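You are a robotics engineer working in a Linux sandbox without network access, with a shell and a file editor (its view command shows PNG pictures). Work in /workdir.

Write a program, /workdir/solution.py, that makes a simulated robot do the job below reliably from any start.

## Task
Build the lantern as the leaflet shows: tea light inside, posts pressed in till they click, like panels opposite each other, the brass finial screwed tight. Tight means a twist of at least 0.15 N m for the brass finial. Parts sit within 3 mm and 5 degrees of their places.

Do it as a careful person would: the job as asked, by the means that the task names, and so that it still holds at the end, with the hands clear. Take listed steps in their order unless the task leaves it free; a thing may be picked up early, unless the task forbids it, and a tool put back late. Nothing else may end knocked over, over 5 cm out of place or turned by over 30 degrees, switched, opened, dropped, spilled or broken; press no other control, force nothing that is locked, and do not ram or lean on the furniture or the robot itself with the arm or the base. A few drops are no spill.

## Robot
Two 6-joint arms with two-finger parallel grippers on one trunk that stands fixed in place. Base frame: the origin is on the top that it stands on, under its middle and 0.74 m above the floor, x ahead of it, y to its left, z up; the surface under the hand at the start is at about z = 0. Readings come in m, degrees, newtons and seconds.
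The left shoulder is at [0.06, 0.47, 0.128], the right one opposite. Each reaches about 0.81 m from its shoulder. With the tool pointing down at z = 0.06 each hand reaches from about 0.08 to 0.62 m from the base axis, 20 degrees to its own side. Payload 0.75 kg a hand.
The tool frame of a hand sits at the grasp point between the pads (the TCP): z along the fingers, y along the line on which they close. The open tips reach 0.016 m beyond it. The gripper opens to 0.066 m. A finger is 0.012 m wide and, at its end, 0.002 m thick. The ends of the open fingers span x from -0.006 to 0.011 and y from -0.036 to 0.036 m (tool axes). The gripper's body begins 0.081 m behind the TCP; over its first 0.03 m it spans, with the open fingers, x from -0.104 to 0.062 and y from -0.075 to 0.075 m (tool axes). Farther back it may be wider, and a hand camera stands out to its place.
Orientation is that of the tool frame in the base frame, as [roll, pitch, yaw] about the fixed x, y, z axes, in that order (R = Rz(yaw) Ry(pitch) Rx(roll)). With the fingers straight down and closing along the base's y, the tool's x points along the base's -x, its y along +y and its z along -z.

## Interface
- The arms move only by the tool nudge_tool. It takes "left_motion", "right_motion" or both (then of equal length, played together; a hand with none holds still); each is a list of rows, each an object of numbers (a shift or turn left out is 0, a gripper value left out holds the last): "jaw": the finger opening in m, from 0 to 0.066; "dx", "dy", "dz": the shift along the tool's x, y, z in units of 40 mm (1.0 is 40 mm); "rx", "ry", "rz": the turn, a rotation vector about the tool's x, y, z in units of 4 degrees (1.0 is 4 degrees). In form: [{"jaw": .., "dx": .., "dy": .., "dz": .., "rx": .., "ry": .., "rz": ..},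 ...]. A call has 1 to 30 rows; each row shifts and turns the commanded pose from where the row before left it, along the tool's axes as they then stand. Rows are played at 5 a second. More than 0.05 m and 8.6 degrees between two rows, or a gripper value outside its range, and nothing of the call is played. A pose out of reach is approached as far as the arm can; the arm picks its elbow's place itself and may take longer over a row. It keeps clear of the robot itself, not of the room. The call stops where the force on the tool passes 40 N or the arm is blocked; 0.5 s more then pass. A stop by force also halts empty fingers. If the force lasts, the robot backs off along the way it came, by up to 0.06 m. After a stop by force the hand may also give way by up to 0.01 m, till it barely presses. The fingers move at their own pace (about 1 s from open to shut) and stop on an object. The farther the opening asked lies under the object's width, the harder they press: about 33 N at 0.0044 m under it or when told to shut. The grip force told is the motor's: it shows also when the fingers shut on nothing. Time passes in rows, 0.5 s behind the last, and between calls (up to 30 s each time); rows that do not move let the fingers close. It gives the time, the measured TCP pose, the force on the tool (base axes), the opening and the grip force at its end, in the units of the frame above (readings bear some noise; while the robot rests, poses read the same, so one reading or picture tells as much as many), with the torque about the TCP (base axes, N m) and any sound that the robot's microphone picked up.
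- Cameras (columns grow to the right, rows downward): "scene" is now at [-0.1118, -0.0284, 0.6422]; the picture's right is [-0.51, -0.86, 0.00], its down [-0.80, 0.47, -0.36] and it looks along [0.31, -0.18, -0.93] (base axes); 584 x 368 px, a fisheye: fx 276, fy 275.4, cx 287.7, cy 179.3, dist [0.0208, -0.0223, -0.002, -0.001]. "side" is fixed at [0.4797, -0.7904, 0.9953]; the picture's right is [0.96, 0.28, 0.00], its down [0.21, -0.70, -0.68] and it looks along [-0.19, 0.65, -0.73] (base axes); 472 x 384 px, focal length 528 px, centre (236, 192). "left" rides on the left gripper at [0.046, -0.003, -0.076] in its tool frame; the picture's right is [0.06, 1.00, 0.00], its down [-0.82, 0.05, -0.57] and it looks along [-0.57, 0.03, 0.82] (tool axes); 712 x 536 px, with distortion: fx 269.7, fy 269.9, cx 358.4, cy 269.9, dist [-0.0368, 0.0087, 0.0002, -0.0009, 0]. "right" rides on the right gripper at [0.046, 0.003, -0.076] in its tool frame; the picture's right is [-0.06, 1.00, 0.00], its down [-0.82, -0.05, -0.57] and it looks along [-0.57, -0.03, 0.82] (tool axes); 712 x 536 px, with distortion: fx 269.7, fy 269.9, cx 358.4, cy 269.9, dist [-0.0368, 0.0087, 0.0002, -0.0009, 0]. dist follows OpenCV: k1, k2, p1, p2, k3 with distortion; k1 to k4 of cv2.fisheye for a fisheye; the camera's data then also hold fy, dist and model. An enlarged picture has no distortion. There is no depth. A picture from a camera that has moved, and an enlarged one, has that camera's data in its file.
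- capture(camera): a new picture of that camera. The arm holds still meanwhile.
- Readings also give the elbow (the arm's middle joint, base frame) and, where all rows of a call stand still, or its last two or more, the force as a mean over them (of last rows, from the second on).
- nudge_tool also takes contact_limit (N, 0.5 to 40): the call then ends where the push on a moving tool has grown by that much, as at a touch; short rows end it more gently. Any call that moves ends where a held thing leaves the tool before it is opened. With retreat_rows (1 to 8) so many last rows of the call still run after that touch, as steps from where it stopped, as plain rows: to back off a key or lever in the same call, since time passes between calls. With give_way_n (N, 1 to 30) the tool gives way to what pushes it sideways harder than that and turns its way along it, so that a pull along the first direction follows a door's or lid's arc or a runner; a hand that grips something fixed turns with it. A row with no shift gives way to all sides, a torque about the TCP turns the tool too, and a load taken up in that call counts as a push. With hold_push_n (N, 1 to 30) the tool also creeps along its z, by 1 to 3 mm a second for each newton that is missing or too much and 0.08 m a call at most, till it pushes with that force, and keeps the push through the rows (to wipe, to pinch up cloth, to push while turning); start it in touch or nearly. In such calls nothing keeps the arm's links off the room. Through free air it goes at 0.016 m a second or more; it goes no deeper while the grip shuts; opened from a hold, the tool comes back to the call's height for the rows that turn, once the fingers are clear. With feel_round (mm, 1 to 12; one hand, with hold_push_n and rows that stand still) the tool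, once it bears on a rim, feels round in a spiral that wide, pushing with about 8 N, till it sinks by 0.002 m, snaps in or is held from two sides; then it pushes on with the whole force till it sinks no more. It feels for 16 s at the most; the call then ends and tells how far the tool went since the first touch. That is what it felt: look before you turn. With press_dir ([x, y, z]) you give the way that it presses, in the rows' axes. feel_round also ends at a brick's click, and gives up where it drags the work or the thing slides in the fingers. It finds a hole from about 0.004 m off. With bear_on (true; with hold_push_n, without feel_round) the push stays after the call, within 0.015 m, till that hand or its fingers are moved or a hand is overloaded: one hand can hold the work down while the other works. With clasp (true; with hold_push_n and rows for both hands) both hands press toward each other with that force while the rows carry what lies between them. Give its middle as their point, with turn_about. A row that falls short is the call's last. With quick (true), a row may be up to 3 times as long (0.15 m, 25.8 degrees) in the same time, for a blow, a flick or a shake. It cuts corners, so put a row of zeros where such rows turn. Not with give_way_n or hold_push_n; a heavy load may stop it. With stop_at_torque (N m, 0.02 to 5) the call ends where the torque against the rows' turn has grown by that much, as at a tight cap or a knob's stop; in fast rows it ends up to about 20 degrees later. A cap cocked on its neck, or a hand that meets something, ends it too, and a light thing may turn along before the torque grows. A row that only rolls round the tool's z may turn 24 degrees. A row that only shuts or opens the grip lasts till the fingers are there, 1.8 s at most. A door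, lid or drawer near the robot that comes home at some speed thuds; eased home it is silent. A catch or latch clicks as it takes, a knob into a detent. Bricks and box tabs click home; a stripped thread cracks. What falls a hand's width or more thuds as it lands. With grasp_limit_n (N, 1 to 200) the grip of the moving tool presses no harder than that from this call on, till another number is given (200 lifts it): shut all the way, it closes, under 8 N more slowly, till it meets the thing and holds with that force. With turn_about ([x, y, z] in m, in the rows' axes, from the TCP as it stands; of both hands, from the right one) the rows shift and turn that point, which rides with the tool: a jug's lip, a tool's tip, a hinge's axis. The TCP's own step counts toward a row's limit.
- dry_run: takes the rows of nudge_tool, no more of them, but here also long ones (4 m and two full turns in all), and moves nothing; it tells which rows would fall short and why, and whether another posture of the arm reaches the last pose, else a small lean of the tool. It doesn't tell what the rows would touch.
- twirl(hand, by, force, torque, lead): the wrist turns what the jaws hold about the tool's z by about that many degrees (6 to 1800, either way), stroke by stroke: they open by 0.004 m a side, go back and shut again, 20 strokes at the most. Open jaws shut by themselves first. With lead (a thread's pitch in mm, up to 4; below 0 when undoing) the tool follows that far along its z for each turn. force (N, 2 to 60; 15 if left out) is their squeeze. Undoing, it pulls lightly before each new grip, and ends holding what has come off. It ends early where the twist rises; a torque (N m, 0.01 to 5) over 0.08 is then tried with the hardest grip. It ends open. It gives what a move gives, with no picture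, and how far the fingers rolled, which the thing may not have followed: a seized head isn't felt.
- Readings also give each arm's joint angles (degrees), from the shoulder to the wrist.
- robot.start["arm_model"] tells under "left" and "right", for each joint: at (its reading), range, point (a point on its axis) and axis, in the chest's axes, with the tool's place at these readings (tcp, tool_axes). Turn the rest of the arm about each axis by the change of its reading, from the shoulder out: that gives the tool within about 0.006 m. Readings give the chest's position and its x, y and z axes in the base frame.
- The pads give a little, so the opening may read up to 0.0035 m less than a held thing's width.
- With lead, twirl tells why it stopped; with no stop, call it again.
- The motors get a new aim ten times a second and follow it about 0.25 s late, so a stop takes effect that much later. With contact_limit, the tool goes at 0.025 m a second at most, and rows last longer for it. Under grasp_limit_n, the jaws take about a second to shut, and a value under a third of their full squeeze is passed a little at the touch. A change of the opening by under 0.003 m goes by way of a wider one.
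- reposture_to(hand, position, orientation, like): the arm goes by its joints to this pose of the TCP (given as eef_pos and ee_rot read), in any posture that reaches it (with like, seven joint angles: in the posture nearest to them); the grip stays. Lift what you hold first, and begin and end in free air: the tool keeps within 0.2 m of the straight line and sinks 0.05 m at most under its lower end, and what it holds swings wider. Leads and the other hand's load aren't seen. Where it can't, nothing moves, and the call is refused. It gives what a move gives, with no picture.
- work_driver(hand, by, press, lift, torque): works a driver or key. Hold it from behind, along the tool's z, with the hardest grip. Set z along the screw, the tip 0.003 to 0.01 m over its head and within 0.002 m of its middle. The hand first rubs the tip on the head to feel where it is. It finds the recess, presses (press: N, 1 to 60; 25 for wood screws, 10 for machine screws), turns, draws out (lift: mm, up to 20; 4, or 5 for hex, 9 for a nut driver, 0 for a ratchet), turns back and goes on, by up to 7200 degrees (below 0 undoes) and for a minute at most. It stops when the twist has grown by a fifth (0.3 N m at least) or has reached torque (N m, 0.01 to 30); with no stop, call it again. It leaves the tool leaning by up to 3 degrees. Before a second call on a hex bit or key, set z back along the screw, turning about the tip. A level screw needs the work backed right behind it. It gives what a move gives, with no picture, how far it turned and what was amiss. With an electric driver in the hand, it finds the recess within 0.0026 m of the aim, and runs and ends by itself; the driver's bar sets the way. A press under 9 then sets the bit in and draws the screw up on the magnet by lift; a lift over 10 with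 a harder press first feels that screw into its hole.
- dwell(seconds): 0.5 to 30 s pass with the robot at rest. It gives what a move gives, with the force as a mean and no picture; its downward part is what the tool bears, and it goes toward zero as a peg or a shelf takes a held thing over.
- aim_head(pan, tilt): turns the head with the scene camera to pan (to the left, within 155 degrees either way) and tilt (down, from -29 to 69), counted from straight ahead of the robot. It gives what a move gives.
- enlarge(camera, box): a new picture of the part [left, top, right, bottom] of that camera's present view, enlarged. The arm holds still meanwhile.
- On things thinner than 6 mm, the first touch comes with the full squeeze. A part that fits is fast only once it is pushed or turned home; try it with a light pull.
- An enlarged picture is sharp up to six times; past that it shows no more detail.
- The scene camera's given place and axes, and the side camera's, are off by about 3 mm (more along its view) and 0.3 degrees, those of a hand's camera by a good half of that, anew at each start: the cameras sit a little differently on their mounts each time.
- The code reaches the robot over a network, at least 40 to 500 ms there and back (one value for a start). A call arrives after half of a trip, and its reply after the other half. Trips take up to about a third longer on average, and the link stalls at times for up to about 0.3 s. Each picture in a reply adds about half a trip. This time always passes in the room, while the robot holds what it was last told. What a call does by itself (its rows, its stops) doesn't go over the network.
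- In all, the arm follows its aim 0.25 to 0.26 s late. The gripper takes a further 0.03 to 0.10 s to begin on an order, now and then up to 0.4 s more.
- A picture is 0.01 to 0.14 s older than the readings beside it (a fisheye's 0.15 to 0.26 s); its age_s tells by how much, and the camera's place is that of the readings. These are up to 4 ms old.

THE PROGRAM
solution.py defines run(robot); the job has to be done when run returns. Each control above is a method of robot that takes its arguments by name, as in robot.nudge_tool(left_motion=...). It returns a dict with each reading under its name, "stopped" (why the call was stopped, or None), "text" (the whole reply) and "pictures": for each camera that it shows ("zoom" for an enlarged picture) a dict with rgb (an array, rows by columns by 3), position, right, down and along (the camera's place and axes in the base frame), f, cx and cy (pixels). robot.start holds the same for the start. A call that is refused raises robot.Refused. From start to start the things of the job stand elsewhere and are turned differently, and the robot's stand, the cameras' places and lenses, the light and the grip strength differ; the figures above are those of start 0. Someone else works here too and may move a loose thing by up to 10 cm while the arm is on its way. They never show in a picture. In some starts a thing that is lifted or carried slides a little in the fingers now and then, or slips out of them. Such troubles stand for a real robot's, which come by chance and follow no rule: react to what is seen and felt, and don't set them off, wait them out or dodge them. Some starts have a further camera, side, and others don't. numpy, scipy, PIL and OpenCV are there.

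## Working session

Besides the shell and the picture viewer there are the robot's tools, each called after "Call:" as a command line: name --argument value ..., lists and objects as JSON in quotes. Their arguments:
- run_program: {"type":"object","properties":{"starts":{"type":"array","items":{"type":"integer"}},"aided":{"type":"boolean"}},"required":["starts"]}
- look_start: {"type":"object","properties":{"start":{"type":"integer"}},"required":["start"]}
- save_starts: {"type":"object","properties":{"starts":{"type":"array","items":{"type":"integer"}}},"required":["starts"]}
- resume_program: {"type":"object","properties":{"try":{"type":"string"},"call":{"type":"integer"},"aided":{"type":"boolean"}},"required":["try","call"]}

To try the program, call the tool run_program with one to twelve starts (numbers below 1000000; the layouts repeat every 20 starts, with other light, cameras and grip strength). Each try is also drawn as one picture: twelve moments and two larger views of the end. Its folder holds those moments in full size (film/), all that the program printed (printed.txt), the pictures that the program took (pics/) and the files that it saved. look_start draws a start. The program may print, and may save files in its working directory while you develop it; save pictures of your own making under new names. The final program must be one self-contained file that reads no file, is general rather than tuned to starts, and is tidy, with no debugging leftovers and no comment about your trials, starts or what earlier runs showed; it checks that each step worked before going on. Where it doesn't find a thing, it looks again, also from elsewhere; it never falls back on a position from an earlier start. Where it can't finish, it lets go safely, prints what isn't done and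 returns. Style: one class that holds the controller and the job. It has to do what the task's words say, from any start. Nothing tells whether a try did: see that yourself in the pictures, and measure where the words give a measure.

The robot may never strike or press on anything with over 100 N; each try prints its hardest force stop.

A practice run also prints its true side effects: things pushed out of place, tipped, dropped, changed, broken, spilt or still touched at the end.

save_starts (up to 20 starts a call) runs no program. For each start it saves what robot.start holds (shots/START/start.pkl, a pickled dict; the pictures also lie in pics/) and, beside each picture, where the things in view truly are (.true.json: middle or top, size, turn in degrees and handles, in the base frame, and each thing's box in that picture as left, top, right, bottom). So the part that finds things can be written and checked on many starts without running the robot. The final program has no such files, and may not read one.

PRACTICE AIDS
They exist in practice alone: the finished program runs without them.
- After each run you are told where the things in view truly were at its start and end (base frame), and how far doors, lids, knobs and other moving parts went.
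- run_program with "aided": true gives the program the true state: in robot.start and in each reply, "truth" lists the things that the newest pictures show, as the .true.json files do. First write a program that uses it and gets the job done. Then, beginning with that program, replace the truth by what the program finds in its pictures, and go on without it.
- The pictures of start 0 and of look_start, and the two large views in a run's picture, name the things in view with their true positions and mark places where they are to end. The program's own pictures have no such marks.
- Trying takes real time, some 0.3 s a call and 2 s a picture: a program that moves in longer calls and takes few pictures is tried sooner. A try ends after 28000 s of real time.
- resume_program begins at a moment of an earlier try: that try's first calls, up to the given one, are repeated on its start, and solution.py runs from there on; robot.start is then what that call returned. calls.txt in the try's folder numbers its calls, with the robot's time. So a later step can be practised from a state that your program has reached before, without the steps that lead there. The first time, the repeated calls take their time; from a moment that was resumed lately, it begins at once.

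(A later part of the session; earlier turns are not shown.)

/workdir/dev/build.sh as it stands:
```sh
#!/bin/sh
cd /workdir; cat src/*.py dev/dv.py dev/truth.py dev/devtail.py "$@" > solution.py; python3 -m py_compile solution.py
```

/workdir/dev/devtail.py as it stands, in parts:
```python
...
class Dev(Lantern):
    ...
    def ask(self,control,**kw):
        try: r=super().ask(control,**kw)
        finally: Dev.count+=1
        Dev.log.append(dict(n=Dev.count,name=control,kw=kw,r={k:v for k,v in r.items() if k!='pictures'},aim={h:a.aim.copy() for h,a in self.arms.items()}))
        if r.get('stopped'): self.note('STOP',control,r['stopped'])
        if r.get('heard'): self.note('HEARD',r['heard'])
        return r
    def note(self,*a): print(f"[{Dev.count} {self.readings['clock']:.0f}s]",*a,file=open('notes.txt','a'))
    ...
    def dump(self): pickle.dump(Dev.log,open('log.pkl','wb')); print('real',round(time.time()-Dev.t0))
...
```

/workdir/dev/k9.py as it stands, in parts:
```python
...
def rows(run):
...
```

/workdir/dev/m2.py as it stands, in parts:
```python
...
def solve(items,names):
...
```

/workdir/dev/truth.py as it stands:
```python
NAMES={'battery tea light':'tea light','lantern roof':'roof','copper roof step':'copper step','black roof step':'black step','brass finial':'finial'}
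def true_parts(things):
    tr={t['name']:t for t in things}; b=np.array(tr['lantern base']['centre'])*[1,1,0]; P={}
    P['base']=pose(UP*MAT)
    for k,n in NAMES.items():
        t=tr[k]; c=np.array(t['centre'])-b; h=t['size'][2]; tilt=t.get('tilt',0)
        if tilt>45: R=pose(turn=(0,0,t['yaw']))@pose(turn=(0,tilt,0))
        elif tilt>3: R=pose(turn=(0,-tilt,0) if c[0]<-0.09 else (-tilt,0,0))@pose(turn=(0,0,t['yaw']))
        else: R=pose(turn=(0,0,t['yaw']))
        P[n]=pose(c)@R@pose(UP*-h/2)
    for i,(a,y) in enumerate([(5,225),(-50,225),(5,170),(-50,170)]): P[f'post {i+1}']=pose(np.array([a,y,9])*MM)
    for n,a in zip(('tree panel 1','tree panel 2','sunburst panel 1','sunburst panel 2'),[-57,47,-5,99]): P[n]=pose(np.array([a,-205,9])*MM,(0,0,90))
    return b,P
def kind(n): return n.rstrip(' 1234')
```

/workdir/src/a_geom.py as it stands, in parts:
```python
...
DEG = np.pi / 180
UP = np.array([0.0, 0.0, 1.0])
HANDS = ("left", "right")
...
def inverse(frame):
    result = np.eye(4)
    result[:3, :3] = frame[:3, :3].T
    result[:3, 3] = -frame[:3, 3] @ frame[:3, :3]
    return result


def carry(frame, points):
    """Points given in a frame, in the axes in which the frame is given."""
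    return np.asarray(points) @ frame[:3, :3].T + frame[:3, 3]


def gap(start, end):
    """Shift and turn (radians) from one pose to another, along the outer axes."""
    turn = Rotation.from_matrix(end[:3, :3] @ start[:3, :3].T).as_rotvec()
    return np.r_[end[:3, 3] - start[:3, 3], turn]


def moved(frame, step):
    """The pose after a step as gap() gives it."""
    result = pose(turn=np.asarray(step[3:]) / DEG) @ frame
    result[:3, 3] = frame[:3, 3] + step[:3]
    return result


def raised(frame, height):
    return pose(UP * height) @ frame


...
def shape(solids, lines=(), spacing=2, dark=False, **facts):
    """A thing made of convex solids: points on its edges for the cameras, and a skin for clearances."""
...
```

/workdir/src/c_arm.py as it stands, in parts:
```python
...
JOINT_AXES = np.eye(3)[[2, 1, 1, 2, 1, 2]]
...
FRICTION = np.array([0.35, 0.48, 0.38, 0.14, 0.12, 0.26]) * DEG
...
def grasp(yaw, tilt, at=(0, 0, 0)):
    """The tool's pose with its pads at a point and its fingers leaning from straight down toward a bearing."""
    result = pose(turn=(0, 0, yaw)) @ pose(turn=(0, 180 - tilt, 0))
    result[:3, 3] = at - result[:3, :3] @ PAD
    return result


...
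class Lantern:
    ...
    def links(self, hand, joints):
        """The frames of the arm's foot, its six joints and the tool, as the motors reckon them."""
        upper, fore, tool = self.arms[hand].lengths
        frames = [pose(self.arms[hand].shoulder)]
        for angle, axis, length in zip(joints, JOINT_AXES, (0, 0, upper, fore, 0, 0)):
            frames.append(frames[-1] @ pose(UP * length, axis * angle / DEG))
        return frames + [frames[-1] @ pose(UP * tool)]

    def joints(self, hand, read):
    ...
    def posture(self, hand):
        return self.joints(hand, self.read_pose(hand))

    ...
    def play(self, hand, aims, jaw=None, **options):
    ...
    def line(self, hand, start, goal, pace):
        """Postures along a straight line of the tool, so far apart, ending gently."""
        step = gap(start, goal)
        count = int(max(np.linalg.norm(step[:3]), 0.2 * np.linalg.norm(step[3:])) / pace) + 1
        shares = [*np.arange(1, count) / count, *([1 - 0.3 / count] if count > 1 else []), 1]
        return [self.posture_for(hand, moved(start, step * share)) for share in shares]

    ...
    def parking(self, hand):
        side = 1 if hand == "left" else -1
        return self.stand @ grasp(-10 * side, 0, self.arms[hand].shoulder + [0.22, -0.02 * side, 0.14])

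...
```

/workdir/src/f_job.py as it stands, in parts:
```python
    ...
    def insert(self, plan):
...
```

```bash
cd /workdir; cat > dev/k13.py <<'E'
import sys; sys.path.insert(0,'dev'); from k9 import *
L=pickle.load(open('runs/014_start2/log.pkl','rb'))
x=Lantern(SimpleNamespace(start=pickle.load(open('shots/2/start.pkl','rb'))))
for i in [*range(6,27),*range(30,44),*range(66,74)]:
    e=L[i]; x.readings.update(e['r']); r=e['r']
    j=np.array(r['left_joint angles'])[[0,1,3,4,5,6]]
    print(i+1,r['left_eef_pos'],r['left_ee_rot'],j,x.posture('left')/DEG,'cmd',x.joints('left',e['aim']['left'])/DEG)
E
python3 dev/k13.py
```

```text
7 [0.2717, 0.1244, 0.2245] [179.0, 29.5, 89.3] [ 49.7  -6.3 102.9  20.7  61.3 -47.2] [-49.74   4.9   91.69 -20.67  61.28  47.14] cmd [-49.29   4.28  91.85 -21.13  61.46  47.3 ]
8 [0.2714, 0.1251, 0.2241] [179.1, 29.5, 89.3] [ 49.7  -6.4 103.1  20.7  61.3 -47.2] [-49.66   4.81  91.86 -20.8   61.3   47.3 ] cmd [-49.26   4.25  91.88 -21.16  61.49  47.33]
9 [0.2714, 0.1252, 0.2242] [179.1, 29.5, 89.4] [ 49.7  -6.5 103.1  20.7  61.3 -47.2] [-49.67   4.78  91.88 -20.75  61.28  47.18] cmd [-49.23   4.22  91.91 -21.19  61.52  47.36]
10 [0.2714, 0.1253, 0.2242] [179.1, 29.5, 89.4] [ 49.7  -6.5 103.1  20.7  61.3 -47.2] [-49.66   4.76  91.89 -20.75  61.28  47.19] cmd [-49.2    4.19  91.94 -21.22  61.55  47.39]
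11 [0.271, 0.1257, 0.225] [179.0, 29.6, 89.3] [ 49.7  -6.7 103.2  20.7  61.3 -47.2] [-49.66   4.58  91.97 -20.78  61.28  47.26] cmd [-49.17   4.16  91.97 -21.25  61.58  47.42]
12 [0.2709, 0.1258, 0.225] [179.0, 29.6, 89.3] [ 49.7  -6.7 103.3  20.7  61.3 -47.2] [-49.66   4.55  92.   -20.78  61.27  47.26] cmd [-49.14   4.13  92.   -21.28  61.61  47.45]
13 [0.2709, 0.1259, 0.2249] [179.0, 29.6, 89.3] [ 49.7  -6.7 103.3  20.7  61.3 -47.2] [-49.65   4.54  92.03 -20.79  61.26  47.28] cmd [-49.11   4.1   92.03 -21.31  61.64  47.48]
14 [0.2709, 0.126, 0.2249] [179.0, 29.6, 89.3] [ 49.7  -6.7 103.3  20.7  61.3 -47.2] [-49.63   4.53  92.05 -20.79  61.26  47.29] cmd [-49.08   4.07  92.06 -21.34  61.67  47.51]
15 [0.2709, 0.1261, 0.2249] [179.0, 29.6, 89.3] [ 49.7  -6.8 103.3  20.7  61.3 -47.3] [-49.62   4.51  92.06 -20.8   61.26  47.31] cmd [-49.05   4.04  92.09 -21.37  61.7   47.54]
16 [0.271, 0.1267, 0.2248] [179.0, 29.5, 89.3] [ 49.5  -6.8 103.3  20.8  61.4 -47.4] [-49.58   4.48  92.08 -20.73  61.36  47.31] cmd [-49.02   4.01  92.12 -21.4   61.73  47.57]
17 [0.2703, 0.1273, 0.2247] [179.3, 29.4, 89.4] [ 49.5  -6.8 103.4  20.8  61.6 -47.3] [-49.52   4.46  92.09 -20.86  61.65  47.33] cmd [-48.99   3.98  92.15 -21.43  61.76  47.6 ]
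18 [0.2703, 0.1274, 0.2247] [179.3, 29.4, 89.5] [ 49.5  -6.8 103.4  20.8  61.6 -47.3] [-49.53   4.42  92.13 -20.82  61.6   47.22] cmd [-48.96   3.95  92.18 -21.46  61.79  47.63]
19 [0.2703, 0.1274, 0.2247] [179.3, 29.4, 89.5] [ 49.5  -6.8 103.4  20.8  61.6 -47.3] [-49.53   4.42  92.13 -20.82  61.6   47.22] cmd [-48.93   3.92  92.21 -21.49  61.82  47.66]
20 [0.2703, 0.1275, 0.2247] [179.3, 29.4, 89.5] [ 49.5  -6.8 103.4  20.8  61.7 -47.3] [-49.52   4.41  92.14 -20.82  61.61  47.23] cmd [-48.9    3.89  92.24 -21.52  61.85  47.69]
21 [0.2702, 0.1276, 0.2247] [179.3, 29.4, 89.5] [ 49.5  -6.8 103.4  20.8  61.7 -47.3] [-49.52   4.38  92.17 -20.82  61.6   47.23] cmd [-48.87   3.86  92.27 -21.55  61.88  47.72]
22 [0.2705, 0.128, 0.2246] [179.3, 29.4, 89.6] [ 49.4  -6.9 103.4  20.8  61.7 -47.3] [-49.46   4.35  92.23 -20.81  61.57  47.2 ] cmd [-48.84   3.83  92.3  -21.58  61.91  47.75]
23 [0.2701, 0.1278, 0.2249] [179.6, 29.6, 89.7] [ 49.3  -6.9 103.5  21.2  61.8 -47.5] [-49.35   4.35  92.24 -21.21  61.65  47.4 ] cmd [-48.81   3.8   92.33 -21.61  61.94  47.78]
24 [0.2703, 0.1285, 0.2245] [179.8, 29.7, 89.7] [ 49.1  -6.9 103.6  21.5  61.8 -47.8] [-49.11   4.33  92.37 -21.56  61.72  47.81] cmd [-48.78   3.77  92.36 -21.64  61.97  47.81]
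25 [0.2702, 0.1287, 0.2244] [179.9, 29.6, 89.7] [ 49.1  -6.9 103.6  21.5  61.8 -47.8] [-49.09   4.37  92.31 -21.56  61.88  47.82] cmd [-48.75   3.74  92.39 -21.67  62.    47.84]
26 [0.2702, 0.1289, 0.2245] [179.8, 29.6, 89.7] [ 49.1  -7.  103.6  21.5  61.8 -47.8] [-49.11   4.3   92.37 -21.47  61.81  47.75] cmd [-48.72   3.71  92.42 -21.7   62.03  47.87]
27 [0.2701, 0.129, 0.2244] [179.9, 29.6, 89.7] [ 49.1  -7.  103.7  21.5  61.8 -47.8] [-49.07   4.32  92.36 -21.57  61.89  47.84] cmd [-48.69   3.68  92.45 -21.73  62.06  47.9 ]
31 [0.2701, 0.1252, 0.2248] [179.3, 29.8, 89.6] [ 49.7  -6.7 103.4  21.   61.2 -47.1] [-49.69   4.53  92.12 -21.07  61.14  47.13] cmd [-49.05   4.04  92.09 -21.37  61.7   47.54]
32 [0.27, 0.1258, 0.2248] [179.3, 29.8, 89.6] [ 49.6  -6.8 103.5  21.   61.2 -47.2] [-49.64   4.44  92.23 -21.09  61.15  47.2 ] cmd [-48.93   3.92  92.21 -21.49  61.82  47.66]
33 [0.2694, 0.1272, 0.2241] [179.4, 29.7, 89.7] [ 49.5  -7.  103.7  21.1  61.3 -47.3] [-49.57   4.24  92.54 -21.1   61.18  47.21] cmd [-48.81   3.8   92.33 -21.61  61.94  47.78]
34 [0.2688, 0.1292, 0.2236] [179.9, 29.4, 89.8] [ 49.3  -7.  103.8  21.3  61.9 -47.4] [-49.31   4.2   92.57 -21.29  61.81  47.44] cmd [-48.69   3.68  92.45 -21.73  62.06  47.9 ]
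35 [0.2687, 0.1292, 0.2236] [-180.0, 29.4, 89.8] [ 49.3  -7.  103.8  21.3  61.9 -47.5] [-49.28   4.23  92.54 -21.38  61.89  47.51] cmd [-48.57   3.56  92.57 -21.85  62.18  48.02]
36 [0.2683, 0.1304, 0.2244] [179.9, 29.4, 89.8] [ 49.2  -7.3 103.9  21.3  62.  -47.5] [-49.24   3.96  92.68 -21.29  61.96  47.46] cmd [-48.45   3.44  92.69 -21.97  62.3   48.14]
37 [0.2684, 0.131, 0.2243] [179.9, 29.4, 89.8] [ 49.1  -7.4 104.   21.4  62.  -47.7] [-49.16   3.89  92.78 -21.33  61.97  47.56] cmd [-48.33   3.32  92.81 -22.09  62.42  48.26]
38 [0.268, 0.1317, 0.2244] [180.0, 29.6, 89.7] [ 49.   -7.5 104.2  21.6  62.1 -47.9] [-48.99   3.72  93.   -21.68  61.95  47.98] cmd [-48.21   3.2   92.93 -22.21  62.54  48.38]
39 [0.2685, 0.1332, 0.2253] [-179.6, 29.8, 90.0] [ 48.6  -7.6 104.3  22.2  62.3 -48.4] [-48.55   3.59  93.04 -22.19  62.26  48.3 ] cmd [-48.09   3.08  93.05 -22.33  62.66  48.5 ]
40 [0.2681, 0.1337, 0.2255] [-179.6, 29.8, 90.0] [ 48.5  -7.7 104.4  22.2  62.4 -48.4] [-48.54   3.46  93.13 -22.18  62.29  48.3 ] cmd [-47.97   2.96  93.17 -22.45  62.78  48.62]
41 [0.2677, 0.1352, 0.2255] [-179.6, 29.8, 90.0] [ 48.4  -8.  104.6  22.2  62.4 -48.5] [-48.42   3.2   93.41 -22.23  62.32  48.43] cmd [-47.85   2.84  93.29 -22.57  62.9   48.74]
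42 [0.2669, 0.1361, 0.2248] [-179.5, 29.7, 90.0] [ 48.4  -8.1 104.9  22.2  62.4 -48.6] [-48.41   3.08  93.64 -22.25  62.36  48.49] cmd [-47.73   2.72  93.41 -22.69  63.02  48.86]
43 [0.2665, 0.1375, 0.2244] [-179.1, 29.5, 90.1] [ 48.2  -8.2 104.9  22.4  62.8 -48.7] [-48.2    3.07  93.66 -22.42  62.82  48.66] cmd [-47.61   2.6   93.53 -22.81  63.14  48.98]
44 [0.2659, 0.1387, 0.2245] [-178.9, 29.4, 90.1] [ 48.1  -8.2 104.9  22.4  63.2 -48.8] [-48.08   2.95  93.74 -22.52  63.13  48.8 ] cmd [-47.49   2.48  93.65 -22.93  63.26  49.1 ]
67 [0.2664, 0.1328, 0.2238] [179.8, 29.7, 90.0] [ 49.2  -8.  105.   21.5  61.4 -47.6] [-49.2    3.2   93.71 -21.46  61.38  47.48] cmd [-48.41   3.4   92.73 -22.01  62.34  48.18]
68 [0.2664, 0.1337, 0.2235] [179.9, 29.6, 90.0] [ 49.1  -8.1 105.   21.4  61.5 -47.5] [-49.08   3.16  93.77 -21.5   61.54  47.61] cmd [-48.41   3.4   92.73 -22.01  62.34  48.18]
69 [0.2667, 0.1337, 0.2228] [-179.8, 29.8, 89.9] [ 48.8  -8.  105.1  22.   61.6 -48.3] [-48.8    3.29  93.84 -22.08  61.59  48.28] cmd [-48.41   3.4   92.73 -22.01  62.34  48.18]
70 [0.2666, 0.133, 0.223] [179.9, 29.8, 90.0] [ 49.1  -8.  105.1  21.6  61.3 -47.8] [-49.07   3.22  93.87 -21.71  61.26  47.78] cmd [-48.41   3.4   92.73 -22.01  62.34  48.18]
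71 [0.2665, 0.1335, 0.2233] [-180.0, 29.6, 89.9] [ 49.   -8.  104.9  21.6  61.7 -47.9] [-49.02   3.27  93.69 -21.64  61.64  47.83] cmd [-48.41   3.4   92.73 -22.01  62.34  48.18]
72 [0.2673, 0.1338, 0.2218] [180.0, 29.8, 89.9] [ 48.8  -8.  105.3  21.9  61.3 -48.3] [-48.81   3.28  94.03 -21.97  61.26  48.29] cmd [-48.41   3.4   92.73 -22.01  62.34  48.18]
73 [0.2671, 0.134, 0.2217] [-179.8, 29.5, 90.1] [ 48.8  -7.8 105.   21.8  61.7 -48. ] [-48.87   3.39  93.84 -21.75  61.59  47.93] cmd [-48.41   3.4   92.73 -22.01  62.34  48.18]
74 [0.2674, 0.1336, 0.2226] [-179.8, 29.8, 90.3] [ 48.8  -7.9 105.1  21.9  61.4 -47.9] [-48.81   3.3   93.86 -21.93  61.4   47.87] cmd [-48.41   3.4   92.73 -22.01  62.34  48.18]
```

```bash
cd /workdir; python3 - <<'E'
import pickle,glob,re,collections
seen=collections.Counter(); ex={}
for f in sorted(glob.glob('runs/*/log.pkl')):
    try: L=pickle.load(open(f,'rb'))
    except Exception as e: print(f,e); continue
    for e in L:
        try: t=e['r']['text']
        except Exception: continue
        lines=[l for l in t.split('\n') if not re.match(r'(clock|left|right|chest|head pan)',l)]
        opts=tuple(sorted(k for k in e['kw'] if 'motion' not in k))
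        if e['name'] in('enlarge','capture','aim_head'): continue
        key=(e['name'],opts,re.sub(r'[-\d.]+','#',' | '.join(lines))[:420]); seen[key]+=1
for k,v in seen.items(): print(v,k)
E
```

```text
6 ('start', (), '')
834 ('nudge_tool', (), '')
67 ('dwell', ('seconds',), '')
3 ('nudge_tool', ('feel_round', 'hold_push_n', 'press_dir'), 'the left tool went since the first touch: [#, #, #] | heard: snap | stopped in row # (left hand): it sank and bears again, or is held from two sides; the commanded pose is now the measured one')
1 ('dry_run', (), 'every row is in reach')
8 ('nudge_tool', ('feel_round', 'hold_push_n', 'press_dir'), 'the right tool went since the first touch: [#, #, #]')
9 ('nudge_tool', ('feel_round', 'hold_push_n', 'press_dir'), 'the left tool went since the first touch: [#, #, #]')
8 ('nudge_tool', ('hold_push_n', 'press_dir'), '')
1 ('nudge_tool', (), 'stops so far: #, the hardest at # N | stopped in row # (left hand): the force on the tool passed its limit at # N (the readings are from after the stop); the commanded pose is now the measured one')
23 ('nudge_tool', (), 'stops so far: #, the hardest at # N')
1 ('nudge_tool', ('feel_round', 'hold_push_n', 'press_dir'), 'the left tool went since the first touch: [#, #, #] | stops so far: #, the hardest at # N | stopped in row # (left hand): it sank and bears again, or is held from two sides; the commanded pose is now the measured one')
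1 ('nudge_tool', ('hold_push_n', 'press_dir'), 'stops so far: #, the hardest at # N')
2 ('nudge_tool', (), 'heard: snap')
1 ('nudge_tool', ('hold_push_n', 'press_dir'), 'heard: snap')
1 ('nudge_tool', (), 'heard: pop')
1 ('nudge_tool', (), 'heard: pop, pop')
1 ('nudge_tool', (), 'stops so far: #, the hardest at # N | stopped in row # (right hand): the force on the tool passed its limit at # N (the readings are from after the stop); the commanded pose is now the measured one')
```

```bash
cd /workdir; cat > dev/e9.py <<'E'
from scipy.optimize import lsq_linear
def jac(x,h,q,point):
    F=x.links(h,q); ax=np.array([f[:3,:3]@a for f,a in zip(F[1:7],JOINT_AXES)]); return np.r_[np.cross(ax,carry(F[7],point)-np.array([f[:3,3] for f in F[1:7]])).T,ax.T]
def follow(x,h,path,slip,learn=True):
    arm,start=x.arms[h],x.posture(h); aims=[]
    for a,b in zip([start,*path],path):
        arm.way=np.clip(arm.way+(b-a)/(0.03*DEG),-1,1)
        aims.append(x.links(h,b+arm.sag+slip*FRICTION*arm.way)[7])
    x.play(h,aims)
    if learn: arm.sag=x.joints(h,arm.aim)-x.posture(h)-slip*FRICTION*arm.way
def main(x):
    rng=np.random.default_rng(int(abs(x.readings['left_eef_pos'][0])*1e4)); D=[]
    for h in HANDS:
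        x.arms[h].way=np.zeros(6); follow(x,h,list(np.linspace(x.posture(h),x.joints(h,x.parking(h)),12)[1:]),0.7)
    for h,s in zip(HANDS,(1,-1)):
        for n in range(3):
            yaw=rng.choice([-90,0,-90])*s; tilt=rng.choice([10,20,30]); at=np.array([rng.uniform(0.2,0.32),s*rng.uniform(-0.03,0.1),rng.uniform(0.17,0.22)])
            G=grasp(yaw,tilt,at); foot=carry(inverse(G),at-UP*0.045)
            for var,slip in(('A',0.7),('B',0.95),('C',0.85),('D',0.85)):
                err=lambda G:np.r_[carry(x.tool(h),foot)-carry(G,foot),gap(G,x.tool(h))[3:]]*[1e3,1e3,1e3,57.3,57.3,57.3]
                S=moved(G,np.r_[rng.uniform(-1,1,2)*0.02,0.03,0,0,0])
                follow(x,h,list(np.linspace(x.posture(h),x.joints(h,S),4+int(abs(x.posture(h)-x.joints(h,S)).max()/0.1))[1:]),slip)
                follow(x,h,x.line(h,x.tool(h),moved(G,np.r_[rng.uniform(-1,1,2)*0.002,0.008,0,0,0]),0.012),slip)
                E=[err(G)]
                for k in range(7):
                    Gk=raised(G,[0.005,0.003,0.0015,0.0005,0,-0.0005,-0.001][k] if var=='D' else 0)
                    tool=x.tool(h); q=x.posture(h); J=jac(x,h,q,foot); turn=gap(tool,Gk)[3:]; miss=carry(Gk,foot)-carry(tool,foot)
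                    turn=turn*max(0,1-0.5*DEG/np.linalg.norm(turn)); miss[2]=np.sign(miss[2])*max(0,abs(miss[2])-(0.001 if miss[2]>0 else 0))
                    dq=np.linalg.solve(J,np.r_[miss,turn])
                    if var=='C' and k:
                        W=1/np.array([0.15e-3,0.15e-3,0.8e-3,0.5*DEG,0.5*DEG,0.5*DEG]); way=x.arms[h].way
                        r=lsq_linear(np.r_[W[:,None]*J,np.eye(6)/DEG],np.r_[W*np.r_[miss,gap(tool,Gk)[3:]],np.zeros(6)],(np.where(way>-0.9,-1e-6,-1),np.where(way<0.9,1e-6,1)))
                        if r.cost<1.5: dq=r.x
                    follow(x,h,[q+dq*0.6,q+dq] if abs(dq).max()>0.4*DEG else [q+dq],slip); E.append(err(G))
                    if k>=(3 if var=='D' else 1) and np.hypot(*E[-1][:2])<0.4 and abs(E[-1][2])<1.5: break
                T=x.tool(h); follow(x,h,x.line(h,T,raised(T,-0.003),0.0011),slip); a=err(T)
                x.note(h,yaw,tilt,var,np.round([np.hypot(*e[:2]) for e in E],1),'z',round(E[-1][2],1),'turn',round(np.linalg.norm(E[-1][3:]),1),'down',a[:3].round(1)); D.append((var,E,a))
        follow(x,h,list(np.linspace(x.posture(h),x.joints(h,x.parking(h)),12)[1:]),0.7)
    pickle.dump(D,open('D.pkl','wb'))
E
sh dev/build.sh dev/e9.py; python3 dev/mock.py 1; tail -3 /tmp/mock/notes.txt
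```

```text
calls 136 real 2.2701098918914795
[123 123s] right 90 30 B [1.8 0.1 0. ] z -0.0 turn 0.0 down [-0. -0. -3.]
[128 128s] right 90 30 C [2.1 0.1 0. ] z -0.0 turn 0.0 down [-0.  0. -3.]
[135 135s] right 90 30 D [1.7 0.  0.  0.  0. ] z 0.5 turn 0.0 down [-0.  0. -3.]
```

Call:
run_program --starts '[1,2,3,7]'

```text
start 1: the program ran to its end; ended at 290 s after 200 calls; force stops 0; side effects: none; picture: runs/015_start1/film.png
truly, at the start (base frame, m): battery tea light middle [0.31, -0.112, 0.029], turned -65.0 degrees; copper tree panel middle [0.158, -0.2, 0.061], turned -90.0 degrees; gold sunburst panel middle [0.21, -0.2, 0.061], turned -90.0 degrees; copper tree panel middle [0.262, -0.2, 0.061], turned -90.0 degrees; gold sunburst panel middle [0.314, -0.2, 0.061], turned -90.0 degrees; lantern roof middle [0.347, 0.245, 0.038], turned -85.0 degrees; copper roof step middle [0.384, 0.053, 0.015], turned -44.0 degrees; black roof step middle [0.255, 0.137, 0.015], turned 15.0 degrees; grooved post middle [0.165, 0.175, 0.071], turned -90.0 degrees; grooved post middle [0.22, 0.175, 0.071], turned -90.0 degrees; grooved post middle [0.165, 0.23, 0.071], turned -90.0 degrees; grooved post middle [0.22, 0.23, 0.071], turned -90.0 degrees; brass finial middle [0.31, 0.11, 0.027], turned 3.0 degrees; lantern leaflet middle [0.53, 0.018, 0.133], turned -90.0 degrees; lantern base middle [0.215, 0.005, 0.02], turned -90.0 degrees; lantern project board middle [0.265, 0.005, 0.015], turned -90.0 degrees
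truly, at the end (base frame, m): battery tea light middle [0.31, -0.112, 0.029], turned -65.0 degrees; copper tree panel middle [0.158, -0.2, 0.061], turned -90.0 degrees; gold sunburst panel middle [0.21, -0.2, 0.061], turned -90.0 degrees; copper tree panel middle [0.262, -0.2, 0.061], turned -90.0 degrees; gold sunburst panel middle [0.314, -0.2, 0.061], turned -90.0 degrees; lantern roof middle [0.347, 0.245, 0.038], turned -85.0 degrees; copper roof step middle [0.384, 0.053, 0.015], turned -44.0 degrees; black roof step middle [0.255, 0.137, 0.015], turned 15.0 degrees; grooved post middle [0.165, 0.175, 0.071], turned -90.0 degrees; grooved post middle [0.22, 0.175, 0.071], turned -90.0 degrees; grooved post middle [0.165, 0.23, 0.071], turned -90.0 degrees; grooved post middle [0.22, 0.23, 0.071], turned -90.0 degrees; brass finial middle [0.31, 0.11, 0.027], turned 3.0 degrees; red t-shirt middle [0.35, 0.429, 0.039]; blue t-shirt middle [0.359, -0.41, 0.038]; white shirt tray middle [0.355, 0.425, 0.025], turned -90.0 degrees
real 311

start 2: the program ran to its end; ended at 278 s after 194 calls; force stops 0; side effects: none; picture: runs/015_start2/film.png
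truly, at the start (base frame, m): battery tea light middle [0.483, -0.066, 0.029], turned 140.0 degrees; copper tree panel middle [0.258, -0.1, 0.061], turned -90.0 degrees; gold sunburst panel middle [0.31, -0.1, 0.061], turned -90.0 degrees; copper tree panel middle [0.362, -0.1, 0.061], turned -90.0 degrees; gold sunburst panel middle [0.414, -0.1, 0.061], turned -90.0 degrees; lantern roof middle [0.437, 0.327, 0.038], turned -87.0 degrees; copper roof step middle [0.444, 0.099, 0.015], turned 147.0 degrees; black roof step middle [0.491, 0.183, 0.015], turned 131.0 degrees; grooved post middle [0.265, 0.275, 0.071], turned -90.0 degrees; grooved post middle [0.32, 0.275, 0.071], turned -90.0 degrees; grooved post middle [0.265, 0.33, 0.071], turned -90.0 degrees; grooved post middle [0.32, 0.33, 0.071], turned -90.0 degrees; brass finial middle [0.424, 0.159, 0.027], turned 32.0 degrees; lantern project board middle [0.365, 0.105, 0.015], turned -90.0 degrees; lantern base middle [0.315, 0.105, 0.02], turned -90.0 degrees; blue t-shirt middle [0.459, -0.31, 0.038]
truly, at the end (base frame, m): battery tea light middle [0.483, -0.066, 0.029], turned 140.0 degrees; copper tree panel middle [0.258, -0.1, 0.061], turned -90.0 degrees; gold sunburst panel middle [0.31, -0.1, 0.061], turned -90.0 degrees; copper tree panel middle [0.362, -0.1, 0.061], turned -90.0 degrees; gold sunburst panel middle [0.414, -0.1, 0.061], turned -90.0 degrees; lantern roof middle [0.437, 0.327, 0.038], turned -87.0 degrees; copper roof step middle [0.444, 0.099, 0.015], turned 147.0 degrees; black roof step middle [0.491, 0.183, 0.015], turned 131.0 degrees; grooved post middle [0.265, 0.275, 0.071], turned -90.0 degrees; grooved post middle [0.32, 0.275, 0.071], turned -90.0 degrees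; grooved post middle [0.265, 0.33, 0.071], turned -90.0 degrees; grooved post middle [0.32, 0.33, 0.071], turned -90.0 degrees; brass finial middle [0.424, 0.159, 0.027], turned 32.0 degrees; red t-shirt middle [0.45, 0.529, 0.039]; blue t-shirt middle [0.459, -0.31, 0.038]; white shirt tray middle [0.455, 0.525, 0.025], turned -90.0 degrees
real 302

start 3: the program ran to its end; ended at 317 s after 217 calls; force stops 1, the hardest at 54 N; side effects: none; picture: runs/015_start3/film.png
truly, at the start (base frame, m): battery tea light middle [0.416, -0.076, 0.029], turned 41.0 degrees; copper tree panel middle [0.208, -0.25, 0.061], turned -90.0 degrees; gold sunburst panel middle [0.26, -0.25, 0.061], turned -90.0 degrees; copper tree panel middle [0.312, -0.25, 0.061], turned -90.0 degrees; gold sunburst panel middle [0.364, -0.25, 0.061], turned -90.0 degrees; lantern roof middle [0.376, 0.122, 0.038], turned 8.0 degrees; copper roof step middle [0.388, 0.0, 0.015], turned -118.0 degrees; black roof step middle [0.401, -0.242, 0.015], turned -169.0 degrees; grooved post middle [0.215, 0.125, 0.071], turned -90.0 degrees; grooved post middle [0.27, 0.125, 0.071], turned -90.0 degrees; grooved post middle [0.215, 0.18, 0.071], turned -90.0 degrees; grooved post middle [0.27, 0.18, 0.071], turned -90.0 degrees; brass finial middle [0.398, -0.332, 0.027], turned -35.0 degrees; lantern base middle [0.265, -0.045, 0.02], turned -90.0 degrees; lantern project board middle [0.315, -0.045, 0.015], turned -90.0 degrees; lantern leaflet middle [0.575, -0.045, 0.133], turned -90.0 degrees
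truly, at the end (base frame, m): battery tea light middle [0.415, -0.075, 0.029], turned 41.0 degrees; copper tree panel middle [0.208, -0.249, 0.061], turned -90.0 degrees; gold sunburst panel middle [0.26, -0.249, 0.061], turned -90.0 degrees; copper tree panel middle [0.312, -0.249, 0.061], turned -90.0 degrees; gold sunburst panel middle [0.364, -0.249, 0.061], turned -90.0 degrees; lantern roof middle [0.375, 0.123, 0.038], turned 8.0 degrees; copper roof step middle [0.388, 0.001, 0.015], turned -118.0 degrees; black roof step middle [0.401, -0.24, 0.015], turned -169.0 degrees; grooved post middle [0.215, 0.126, 0.071], turned -92.0 degrees; grooved post middle [0.27, 0.126, 0.071], turned -90.0 degrees; grooved post middle [0.214, 0.181, 0.071], turned -90.0 degrees; grooved post middle [0.269, 0.181, 0.071], turned -90.0 degrees; brass finial middle [0.398, -0.331, 0.027], turned -35.0 degrees; blue t-shirt middle [0.409, -0.459, 0.038]; grey shirt tray middle [0.405, -0.465, 0.025], turned -90.0 degrees; red t-shirt middle [0.4, 0.379, 0.039]
real 355

start 7: the program ran to its end; ended at 246 s after 219 calls; force stops 0; side effects: none; picture: runs/015_start7/film.png
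truly, at the start (base frame, m): battery tea light middle [0.336, 0.116, 0.029], turned -64.0 degrees; copper tree panel middle [0.258, -0.2, 0.061], turned -90.0 degrees; gold sunburst panel middle [0.31, -0.2, 0.061], turned -90.0 degrees; copper tree panel middle [0.362, -0.2, 0.061], turned -90.0 degrees; gold sunburst panel middle [0.414, -0.2, 0.061], turned -90.0 degrees; lantern roof middle [0.437, 0.227, 0.038], turned -87.0 degrees; copper roof step middle [0.2, -0.097, 0.012], turned -68.0 degrees; black roof step middle [0.235, 0.107, 0.015], turned 38.0 degrees; grooved post middle [0.265, 0.175, 0.071], turned -90.0 degrees; grooved post middle [0.32, 0.175, 0.071], turned -90.0 degrees; grooved post middle [0.265, 0.23, 0.071], turned -90.0 degrees; grooved post middle [0.32, 0.23, 0.071], turned -90.0 degrees; brass finial middle [0.177, -0.157, 0.009], turned 98.0 degrees; lantern base middle [0.315, 0.005, 0.02], turned -90.0 degrees; lantern project board middle [0.365, 0.005, 0.015], turned -90.0 degrees; lantern leaflet middle [0.625, 0.005, 0.133], turned -90.0 degrees
truly, at the end (base frame, m): battery tea light middle [0.336, 0.116, 0.029], turned -64.0 degrees; copper tree panel middle [0.258, -0.2, 0.061], turned -90.0 degrees; gold sunburst panel middle [0.31, -0.2, 0.061], turned -90.0 degrees; copper tree panel middle [0.362, -0.2, 0.061], turned -90.0 degrees; gold sunburst panel middle [0.414, -0.2, 0.061], turned -90.0 degrees; lantern roof middle [0.437, 0.227, 0.038], turned -87.0 degrees; copper roof step middle [0.2, -0.097, 0.012], turned -68.0 degrees; black roof step middle [0.235, 0.107, 0.015], turned 38.0 degrees; grooved post middle [0.265, 0.175, 0.071], turned -90.0 degrees; grooved post middle [0.32, 0.175, 0.071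], turned -90.0 degrees; grooved post middle [0.265, 0.23, 0.071], turned -90.0 degrees; grooved post middle [0.32, 0.23, 0.071], turned -90.0 degrees; brass finial middle [0.177, -0.157, 0.009], turned 98.0 degrees; red t-shirt middle [0.45, 0.429, 0.039]; blue t-shirt middle [0.459, -0.409, 0.038]; grey shirt tray middle [0.455, -0.415, 0.025], turned -90.0 degrees
real 284
```

```bash
cd /workdir; cut -d' ' -f3- runs/015_start1/notes.txt runs/015_start7/notes.txt; python3 - <<'E'
import pickle,glob,numpy as np
D=[d for f in glob.glob('runs/015*/D.pkl') for d in pickle.load(open(f,'rb'))]
for v in 'ABCD':
    S=[d for d in D if d[0]==v]; n=[len(d[1])-1 for d in S]; fin=np.array([np.hypot(*d[1][-1][:2]) for d in S]); dn=np.array([np.hypot(*d[2][:2]) for d in S]); dz=np.array([d[2][2] for d in S])
    print(v,'iters',np.mean(n).round(1),'ok',(fin<0.4).mean().round(2),'fin',np.percentile(fin,[50,90]).round(2),'drift',np.percentile(dn,[50,75,90]).round(2),'dz',dz.mean().round(1),dz.std().round(1),'first',np.median([np.hypot(*d[1][0][:2]) for d in S]).round(1),[np.median([np.hypot(*d[1][k][:2]) for d in S]).round(2) for k in (1,2)])
E
```

```text
left -90 10 A [3.8 0.5 0.9 1.4 0.7 0.8 1.1 0.4] z -1.3 turn 0.1 down [-1.2 -0.6 -5.1]
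left -90 10 B [1.9 1.5 0.4] z -0.4 turn 0.4 down [ 0.4 -0.5 -2.3]
left -90 10 C [3.  0.5 0.6 0.3] z -1.3 turn 0.3 down [-0.5  0.7 -3.1]
left -90 10 D [2.2 0.6 0.3 0.5 1.1 1.1 0.6 1.6] z 0.3 turn 0.5 down [-0.1  0.2 -3.4]
left -90 10 A [2.4 0.4 1.4 1.1 1.  0.7 0.4 0.9] z 1.2 turn 0.3 down [ 1.2 -1.8 -0.3]
left -90 10 B [2.  1.2 1.2 0.5 0.1] z -1.0 turn 0.4 down [ 0.2 -1.8 -1.4]
left -90 10 C [1.  0.7 0.9 0.1 0.1 0.7 2.3 0.8] z 0.4 turn 0.3 down [ 0.2 -1.2 -1.1]
left -90 10 D [3.4 0.3 1.1 0.2 0.4] z 1.4 turn 0.2 down [ 0.4 -0.5 -2.1]
left -90 20 A [2.8 0.4 0.8 0.2 1.7 0.8 0.8 0.7] z -0.8 turn 0.1 down [ 1.2 -1.  -1.8]
left -90 20 B [1.1 2.9 0.3] z -0.4 turn 0.4 down [ 0.8  0.6 -4.7]
left -90 20 C [1.5 0.7 0.6 0.6 0.6 1.  0.6 0.8] z -0.8 turn 0.5 down [ 1.4 -0.4 -2.8]
left -90 20 D [4.1 0.5 1.2 0.7 0.8 0.6 0.8 0.2] z -1.1 turn 0.1 down [ 0.9 -0.9 -2.1]
right 90 20 A [4.  1.7 0.2] z -0.2 turn 0.2 down [-0.7 -0.3 -3.1]
right 90 20 B [2.  0.6 1.1 0.7 0.7 1.  0.6 0.5] z -0.5 turn 0.5 down [ 0.6  1.6 -1.1]
right 90 20 C [2.2 1.6 0.1 0.3 0.7 0.9 0.1] z 0.3 turn 0.8 down [ 0.4  0.6 -3. ]
right 90 20 D [2.4 1.6 0.8 1.5 1.1 2.1 0.4 0.5] z -2.0 turn 0.2 down [-1.3  0.6 -2.3]
right 0 10 A [3.9 1.2 0.5 0.2] z 0.3 turn 0.4 down [ 0.2 -0.7 -1.9]
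right 0 10 B [4.  2.2 2.3 1.1 0.9 1.5 1.8 1.4] z 4.1 turn 0.4 down [-0.3  0.6 -0.4]
right 0 10 C [6.7 3.1 2.3 0.8 1.8 0.5 0.7 2. ] z -1.8 turn 0.5 down [ 0.8  1.7 -0.3]
right 0 10 D [3.6 0.4 0.3 0.4 0.2 0.3] z -1.4 turn 0.2 down [ 0.3  0.2 -2.8]
right 90 30 A [2.3 0.8 1.3 0.3] z -0.2 turn 0.4 down [ 0.   1.7 -1.4]
right 90 30 B [1.  0.4 0.3] z -1.2 turn 0.6 down [ 0.2 -0.1 -2.8]
right 90 30 C [0.9 0.3 0.4 0.5 0.4] z 0.2 turn 0.6 down [ 0.7  1.2 -2.1]
right 90 30 D [1.8 0.9 1.1 1.1 0.7 1.2 0.4 0.4] z -1.3 turn 0.4 down [-0.  -0.8 -3.7]
left 0 30 A [6.2 2.9 2.9 0.4 2.3 1.2 1.2 1.8] z -1.6 turn 0.4 down [-0.1  0.3 -0.9]
left 0 30 B [2.9 1.3 1.1 0.4 1.7 1.3 0.2] z 0.0 turn 0.2 down [ 1.  -1.7 -1.9]
left 0 30 C [3.4 1.3 0.2 0.2 0.6 0.3] z -0.9 turn 0.9 down [ 1.3  1.1 -0.9]
left 0 30 D [1.6 1.  0.2 0.8 0.6 0.2] z 0.6 turn 0.5 down [-0.6  0.1 -5. ]
left 0 10 A [4.1 3.7 2.6 1.1 1.3 0.7 1.2 0.5] z 5.1 turn 0.2 down [-0.2 -0.8 -8.9]
left 0 10 B [1.1 0.5 1.2 1.6 2.7 0.2 1.6 0.7] z -8.1 turn 0.5 down [ 0.1  1.  -1.9]
left 0 10 C [3.9 1.3 1.6 0.9 0.9 0.9 0.9 0.4] z 1.8 turn 0.5 down [-0.  -0.6 -6.4]
left 0 10 D [8.4 4.3 3.3 1.3 0.7 1.5 2.2 1.3] z -6.4 turn 0.6 down [-0.9  0.7 -2.2]
left 0 30 A [2.  2.5 1.1 0.9 0.4] z -0.0 turn 0.3 down [ 0.4 -0.5 -1.8]
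left 0 30 B [0.6 1.1 0.8 1.3 1.2 0.7 1.9 1.1] z -1.4 turn 0.0 down [-0.5  0.2 -3. ]
left 0 30 C [2.2 1.1 0.8 1.3 1.6 1.9 1.9 1.2] z -0.8 turn 0.2 down [ 2.   0.2 -1.7]
left 0 30 D [2.  0.3 1.8 0.5 0.3] z 0.0 turn 0.2 down [ 0.   0.1 -2.7]
right 90 30 A [6.2 1.2 0.4 0.4] z -1.2 turn 0.3 down [ 0.1 -1.2 -2.1]
right 90 30 B [0.7 0.7 1.3 1.4 2.  1.5 1.1 1. ] z 0.5 turn 0.5 down [-1.9 -0.2 -0.5]
right 90 30 C [0.6 1.8 1.9 2.5 0.9 0.9 0.8 0.8] z -1.4 turn 0.8 down [ 1.4 -0.1 -0.8]
right 90 30 D [1.4 0.9 1.4 1.7 0.8 1.  1.  0.9] z -0.1 turn 0.4 down [-0.8  0.8 -2.1]
right 90 30 A [0.2 0.9 0.5 1.4 0.5 0.5 0.6 0.9] z -0.9 turn 0.2 down [ 1.8  1.2 -0.8]
right 90 30 B [2.2 0.5 0.5 0.9 1.  2.4 1.9 1.2] z 1.1 turn 0.3 down [-0.1  1.1 -3.2]
right 90 30 C [4.  0.5 0.4 0.9 0.9 0.7 0.7 0.5] z 0.3 turn 0.6 down [ 0.5 -0.5 -1.8]
right 90 30 D [2.7 0.8 0.5 1.  0.8 0.4] z -0.4 turn 0.2 down [ 0.5 -0.3 -1.4]
right 90 20 A [3.8 1.1 0.5 1.3 1.3 2.3 1.1 0.3] z -1.3 turn 0.3 down [-1.6 -0.4 -4.6]
right 90 20 B [3.  0.2 0.2] z -1.2 turn 0.5 down [-0.6 -1.4 -2.8]
right 90 20 C [1.9 0.4 0.7 1.3 1.  1.  0.8 1. ] z 0.4 turn 0.4 down [ 0.2  2.3 -2.4]
right 90 20 D [1.8 0.5 0.8 0.7 0.3] z -1.3 turn 0.3 down [-0.5  0.8 -0.8]
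A iters 5.2 ok 0.58 fin [0.38 1.22] drift [1.27 1.69 2.13] dz -2.1 1.9 first 2.7 [np.float64(1.04), np.float64(1.01)]
B iters 5.2 ok 0.5 fin [0.43 1.35] drift [1.23 1.73 1.86] dz -2.3 1.5 first 1.9 [np.float64(1.11), np.float64(1.05)]
C iters 5.5 ok 0.58 fin [0.38 1.37] drift [1.36 1.78 2.09] dz -2.2 1.3 first 2.4 [np.float64(0.72), np.float64(0.88)]
D iters 6.0 ok 0.54 fin [0.39 1.48] drift [0.8  1.3  1.78] dz -2.5 1.7 first 2.4 [np.float64(0.67), np.float64(0.78)]
```

```bash
cd /workdir; cat > dev/e10.py <<'E'
def main(x):
    D=[]
    G={'left':grasp(-90,30,(0.27,0.15,0.26)),'right':grasp(60,15,(0.27,-0.15,0.26))}
    for h in HANDS: x.follow(h,list(np.linspace(x.posture(h),x.joints(h,G[h]),15)[1:]),jaw=0)
    Q={h:x.joints(h,G[h]) for h in HANDS}
    def go(seq,tag):
        x.ask('nudge_tool',**{h+'_motion':x.rows(h,[x.links(h,Q[h]+q)[7] for q in seq]) for h in HANDS})
        for h in HANDS: D.append((tag,h,Q[h]+seq[-1],x.posture(h),np.r_[x.readings[h+'_wrist_force'],x.readings[h+'_wrist_torque']]))
    sg=np.array([1,-1,1,-1,1,1])*DEG; roll=np.eye(6)[5]*DEG
    for tag,w in(('a',0),('b',0.8),('c',1.6),('d',3.2)):
        go([-3*sg]*2+[-2*sg,-1.5*sg,-sg],'-')
        for k in [*range(1,13),*range(11,-5,-1)]:
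            q=sg*(-1+0.1*k); go([q-w*roll,q] if w else [q],tag)
    pickle.dump(D,open('D.pkl','wb'))
E
sh dev/build.sh dev/e10.py; python3 dev/mock.py 1
```

```text
Traceback (most recent call last):
  File "/workdir/dev/mock.py", line 31, in <module>
    X=M(Rob()); main(X); print('calls',Dev.count,'real',time.time()-Dev.t0)
                ~~~~^^^
  File "<string>", line 1214, in main
  File "<string>", line 688, in follow
  File "<string>", line 678, in play
  File "<string>", line 1190, in ask
  File "<string>", line 573, in ask
  File "/workdir/dev/mock.py", line 20, in nudge_tool
    near=min(X.parts.values(),key=lambda p:np.linalg.norm((p.pose-X.stand@T)[:2,3])+(p.seat is not None)) if row['jaw']==0 else None
         ~~~^^^^^^^^^^^^^^^^^^^^^^^^^^^^^^^^^^^^^^^^^^^^^^^^^^^^^^^^^^^^^^^^^^^^^^^^^^^^^^^^^^^^^^^^^^^^^
ValueError: min() iterable argument is empty
```

Call:
run_program --starts '[2]'

```text
start 2: the program ran to its end; ended at 152 s after 118 calls; force stops 0; side effects: none; picture: runs/016_start2/film.png
truly, at the start (base frame, m): battery tea light middle [0.483, -0.066, 0.029], turned 140.0 degrees; copper tree panel middle [0.258, -0.1, 0.061], turned -90.0 degrees; gold sunburst panel middle [0.31, -0.1, 0.061], turned -90.0 degrees; copper tree panel middle [0.362, -0.1, 0.061], turned -90.0 degrees; gold sunburst panel middle [0.414, -0.1, 0.061], turned -90.0 degrees; lantern roof middle [0.437, 0.327, 0.038], turned -87.0 degrees; copper roof step middle [0.444, 0.099, 0.015], turned 147.0 degrees; black roof step middle [0.491, 0.183, 0.015], turned 131.0 degrees; grooved post middle [0.265, 0.275, 0.071], turned -90.0 degrees; grooved post middle [0.32, 0.275, 0.071], turned -90.0 degrees; grooved post middle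 [0.265, 0.33, 0.071], turned -90.0 degrees; grooved post middle [0.32, 0.33, 0.071], turned -90.0 degrees; brass finial middle [0.424, 0.159, 0.027], turned 32.0 degrees; lantern project board middle [0.365, 0.105, 0.015], turned -90.0 degrees; lantern base middle [0.315, 0.105, 0.02], turned -90.0 degrees; blue t-shirt middle [0.459, -0.31, 0.038]
truly, at the end (base frame, m): battery tea light middle [0.483, -0.066, 0.029], turned 140.0 degrees; copper tree panel middle [0.258, -0.1, 0.061], turned -90.0 degrees; gold sunburst panel middle [0.31, -0.1, 0.061], turned -90.0 degrees; copper tree panel middle [0.362, -0.1, 0.061], turned -90.0 degrees; gold sunburst panel middle [0.414, -0.1, 0.061], turned -90.0 degrees; lantern roof middle [0.437, 0.327, 0.038], turned -87.0 degrees; copper roof step middle [0.444, 0.099, 0.015], turned 147.0 degrees; black roof step middle [0.491, 0.183, 0.015], turned 131.0 degrees; grooved post middle [0.265, 0.275, 0.071], turned -90.0 degrees; grooved post middle [0.32, 0.275, 0.071], turned -90.0 degrees; grooved post middle [0.265, 0.33, 0.071], turned -90.0 degrees; grooved post middle [0.32, 0.33, 0.071], turned -90.0 degrees; brass finial middle [0.424, 0.159, 0.027], turned 32.0 degrees; lantern base middle [0.315, 0.105, 0.02], turned -90.0 degrees; lantern project board middle [0.365, 0.105, 0.015], turned -90.0 degrees; blue t-shirt middle [0.459, -0.31, 0.038]
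real 200
```

```bash
cd /workdir; cat > dev/k14.py <<'E'
import sys; sys.path.insert(0,'dev'); from k9 import *
D=pickle.load(open(sys.argv[1],'rb')); x=Lantern(SimpleNamespace(start=pickle.load(open('shots/2/start.pkl','rb'))))
im=np.full((4*250,1500,3),255,np.uint8)
for a,h in enumerate(HANDS):
    S=[d for d in D if d[1]==h]; Q=np.array([(d[2]-d[3])/DEG for d in S]); E=np.array([gap(x.links(h,d[2])[7],x.links(h,d[3])[7])[:3]*1e3 for d in S])
    for k,(V,sc) in enumerate(((Q,110),(E,20))):
        o=(a*2+k)*250+125; cv2.line(im,(0,o),(1500,o),(0,0,0))
        for u in (1,-1): cv2.line(im,(0,o+u*sc),(1500,o+u*sc),(220,220,220))
        for j,c in zip(range(V.shape[1]),((0,0,255),(0,160,0),(255,0,0),(200,0,200),(0,150,220),(120,120,120))):
            cv2.polylines(im,[np.c_[np.arange(len(V))*(1480/len(V))+10,o-V[:,j]*sc].astype(np.int32)],False,c,1,cv2.LINE_AA)
    for n,d in enumerate(S):
        if d[0]=='-': cv2.line(im,(int(n*1480/len(V))+10,0),(int(n*1480/len(V))+10,1020),(180,180,180))
cv2.imwrite('out/a.png',im)
E
python3 dev/k14.py runs/016_start2/D.pkl
```

```text
(no output)
```

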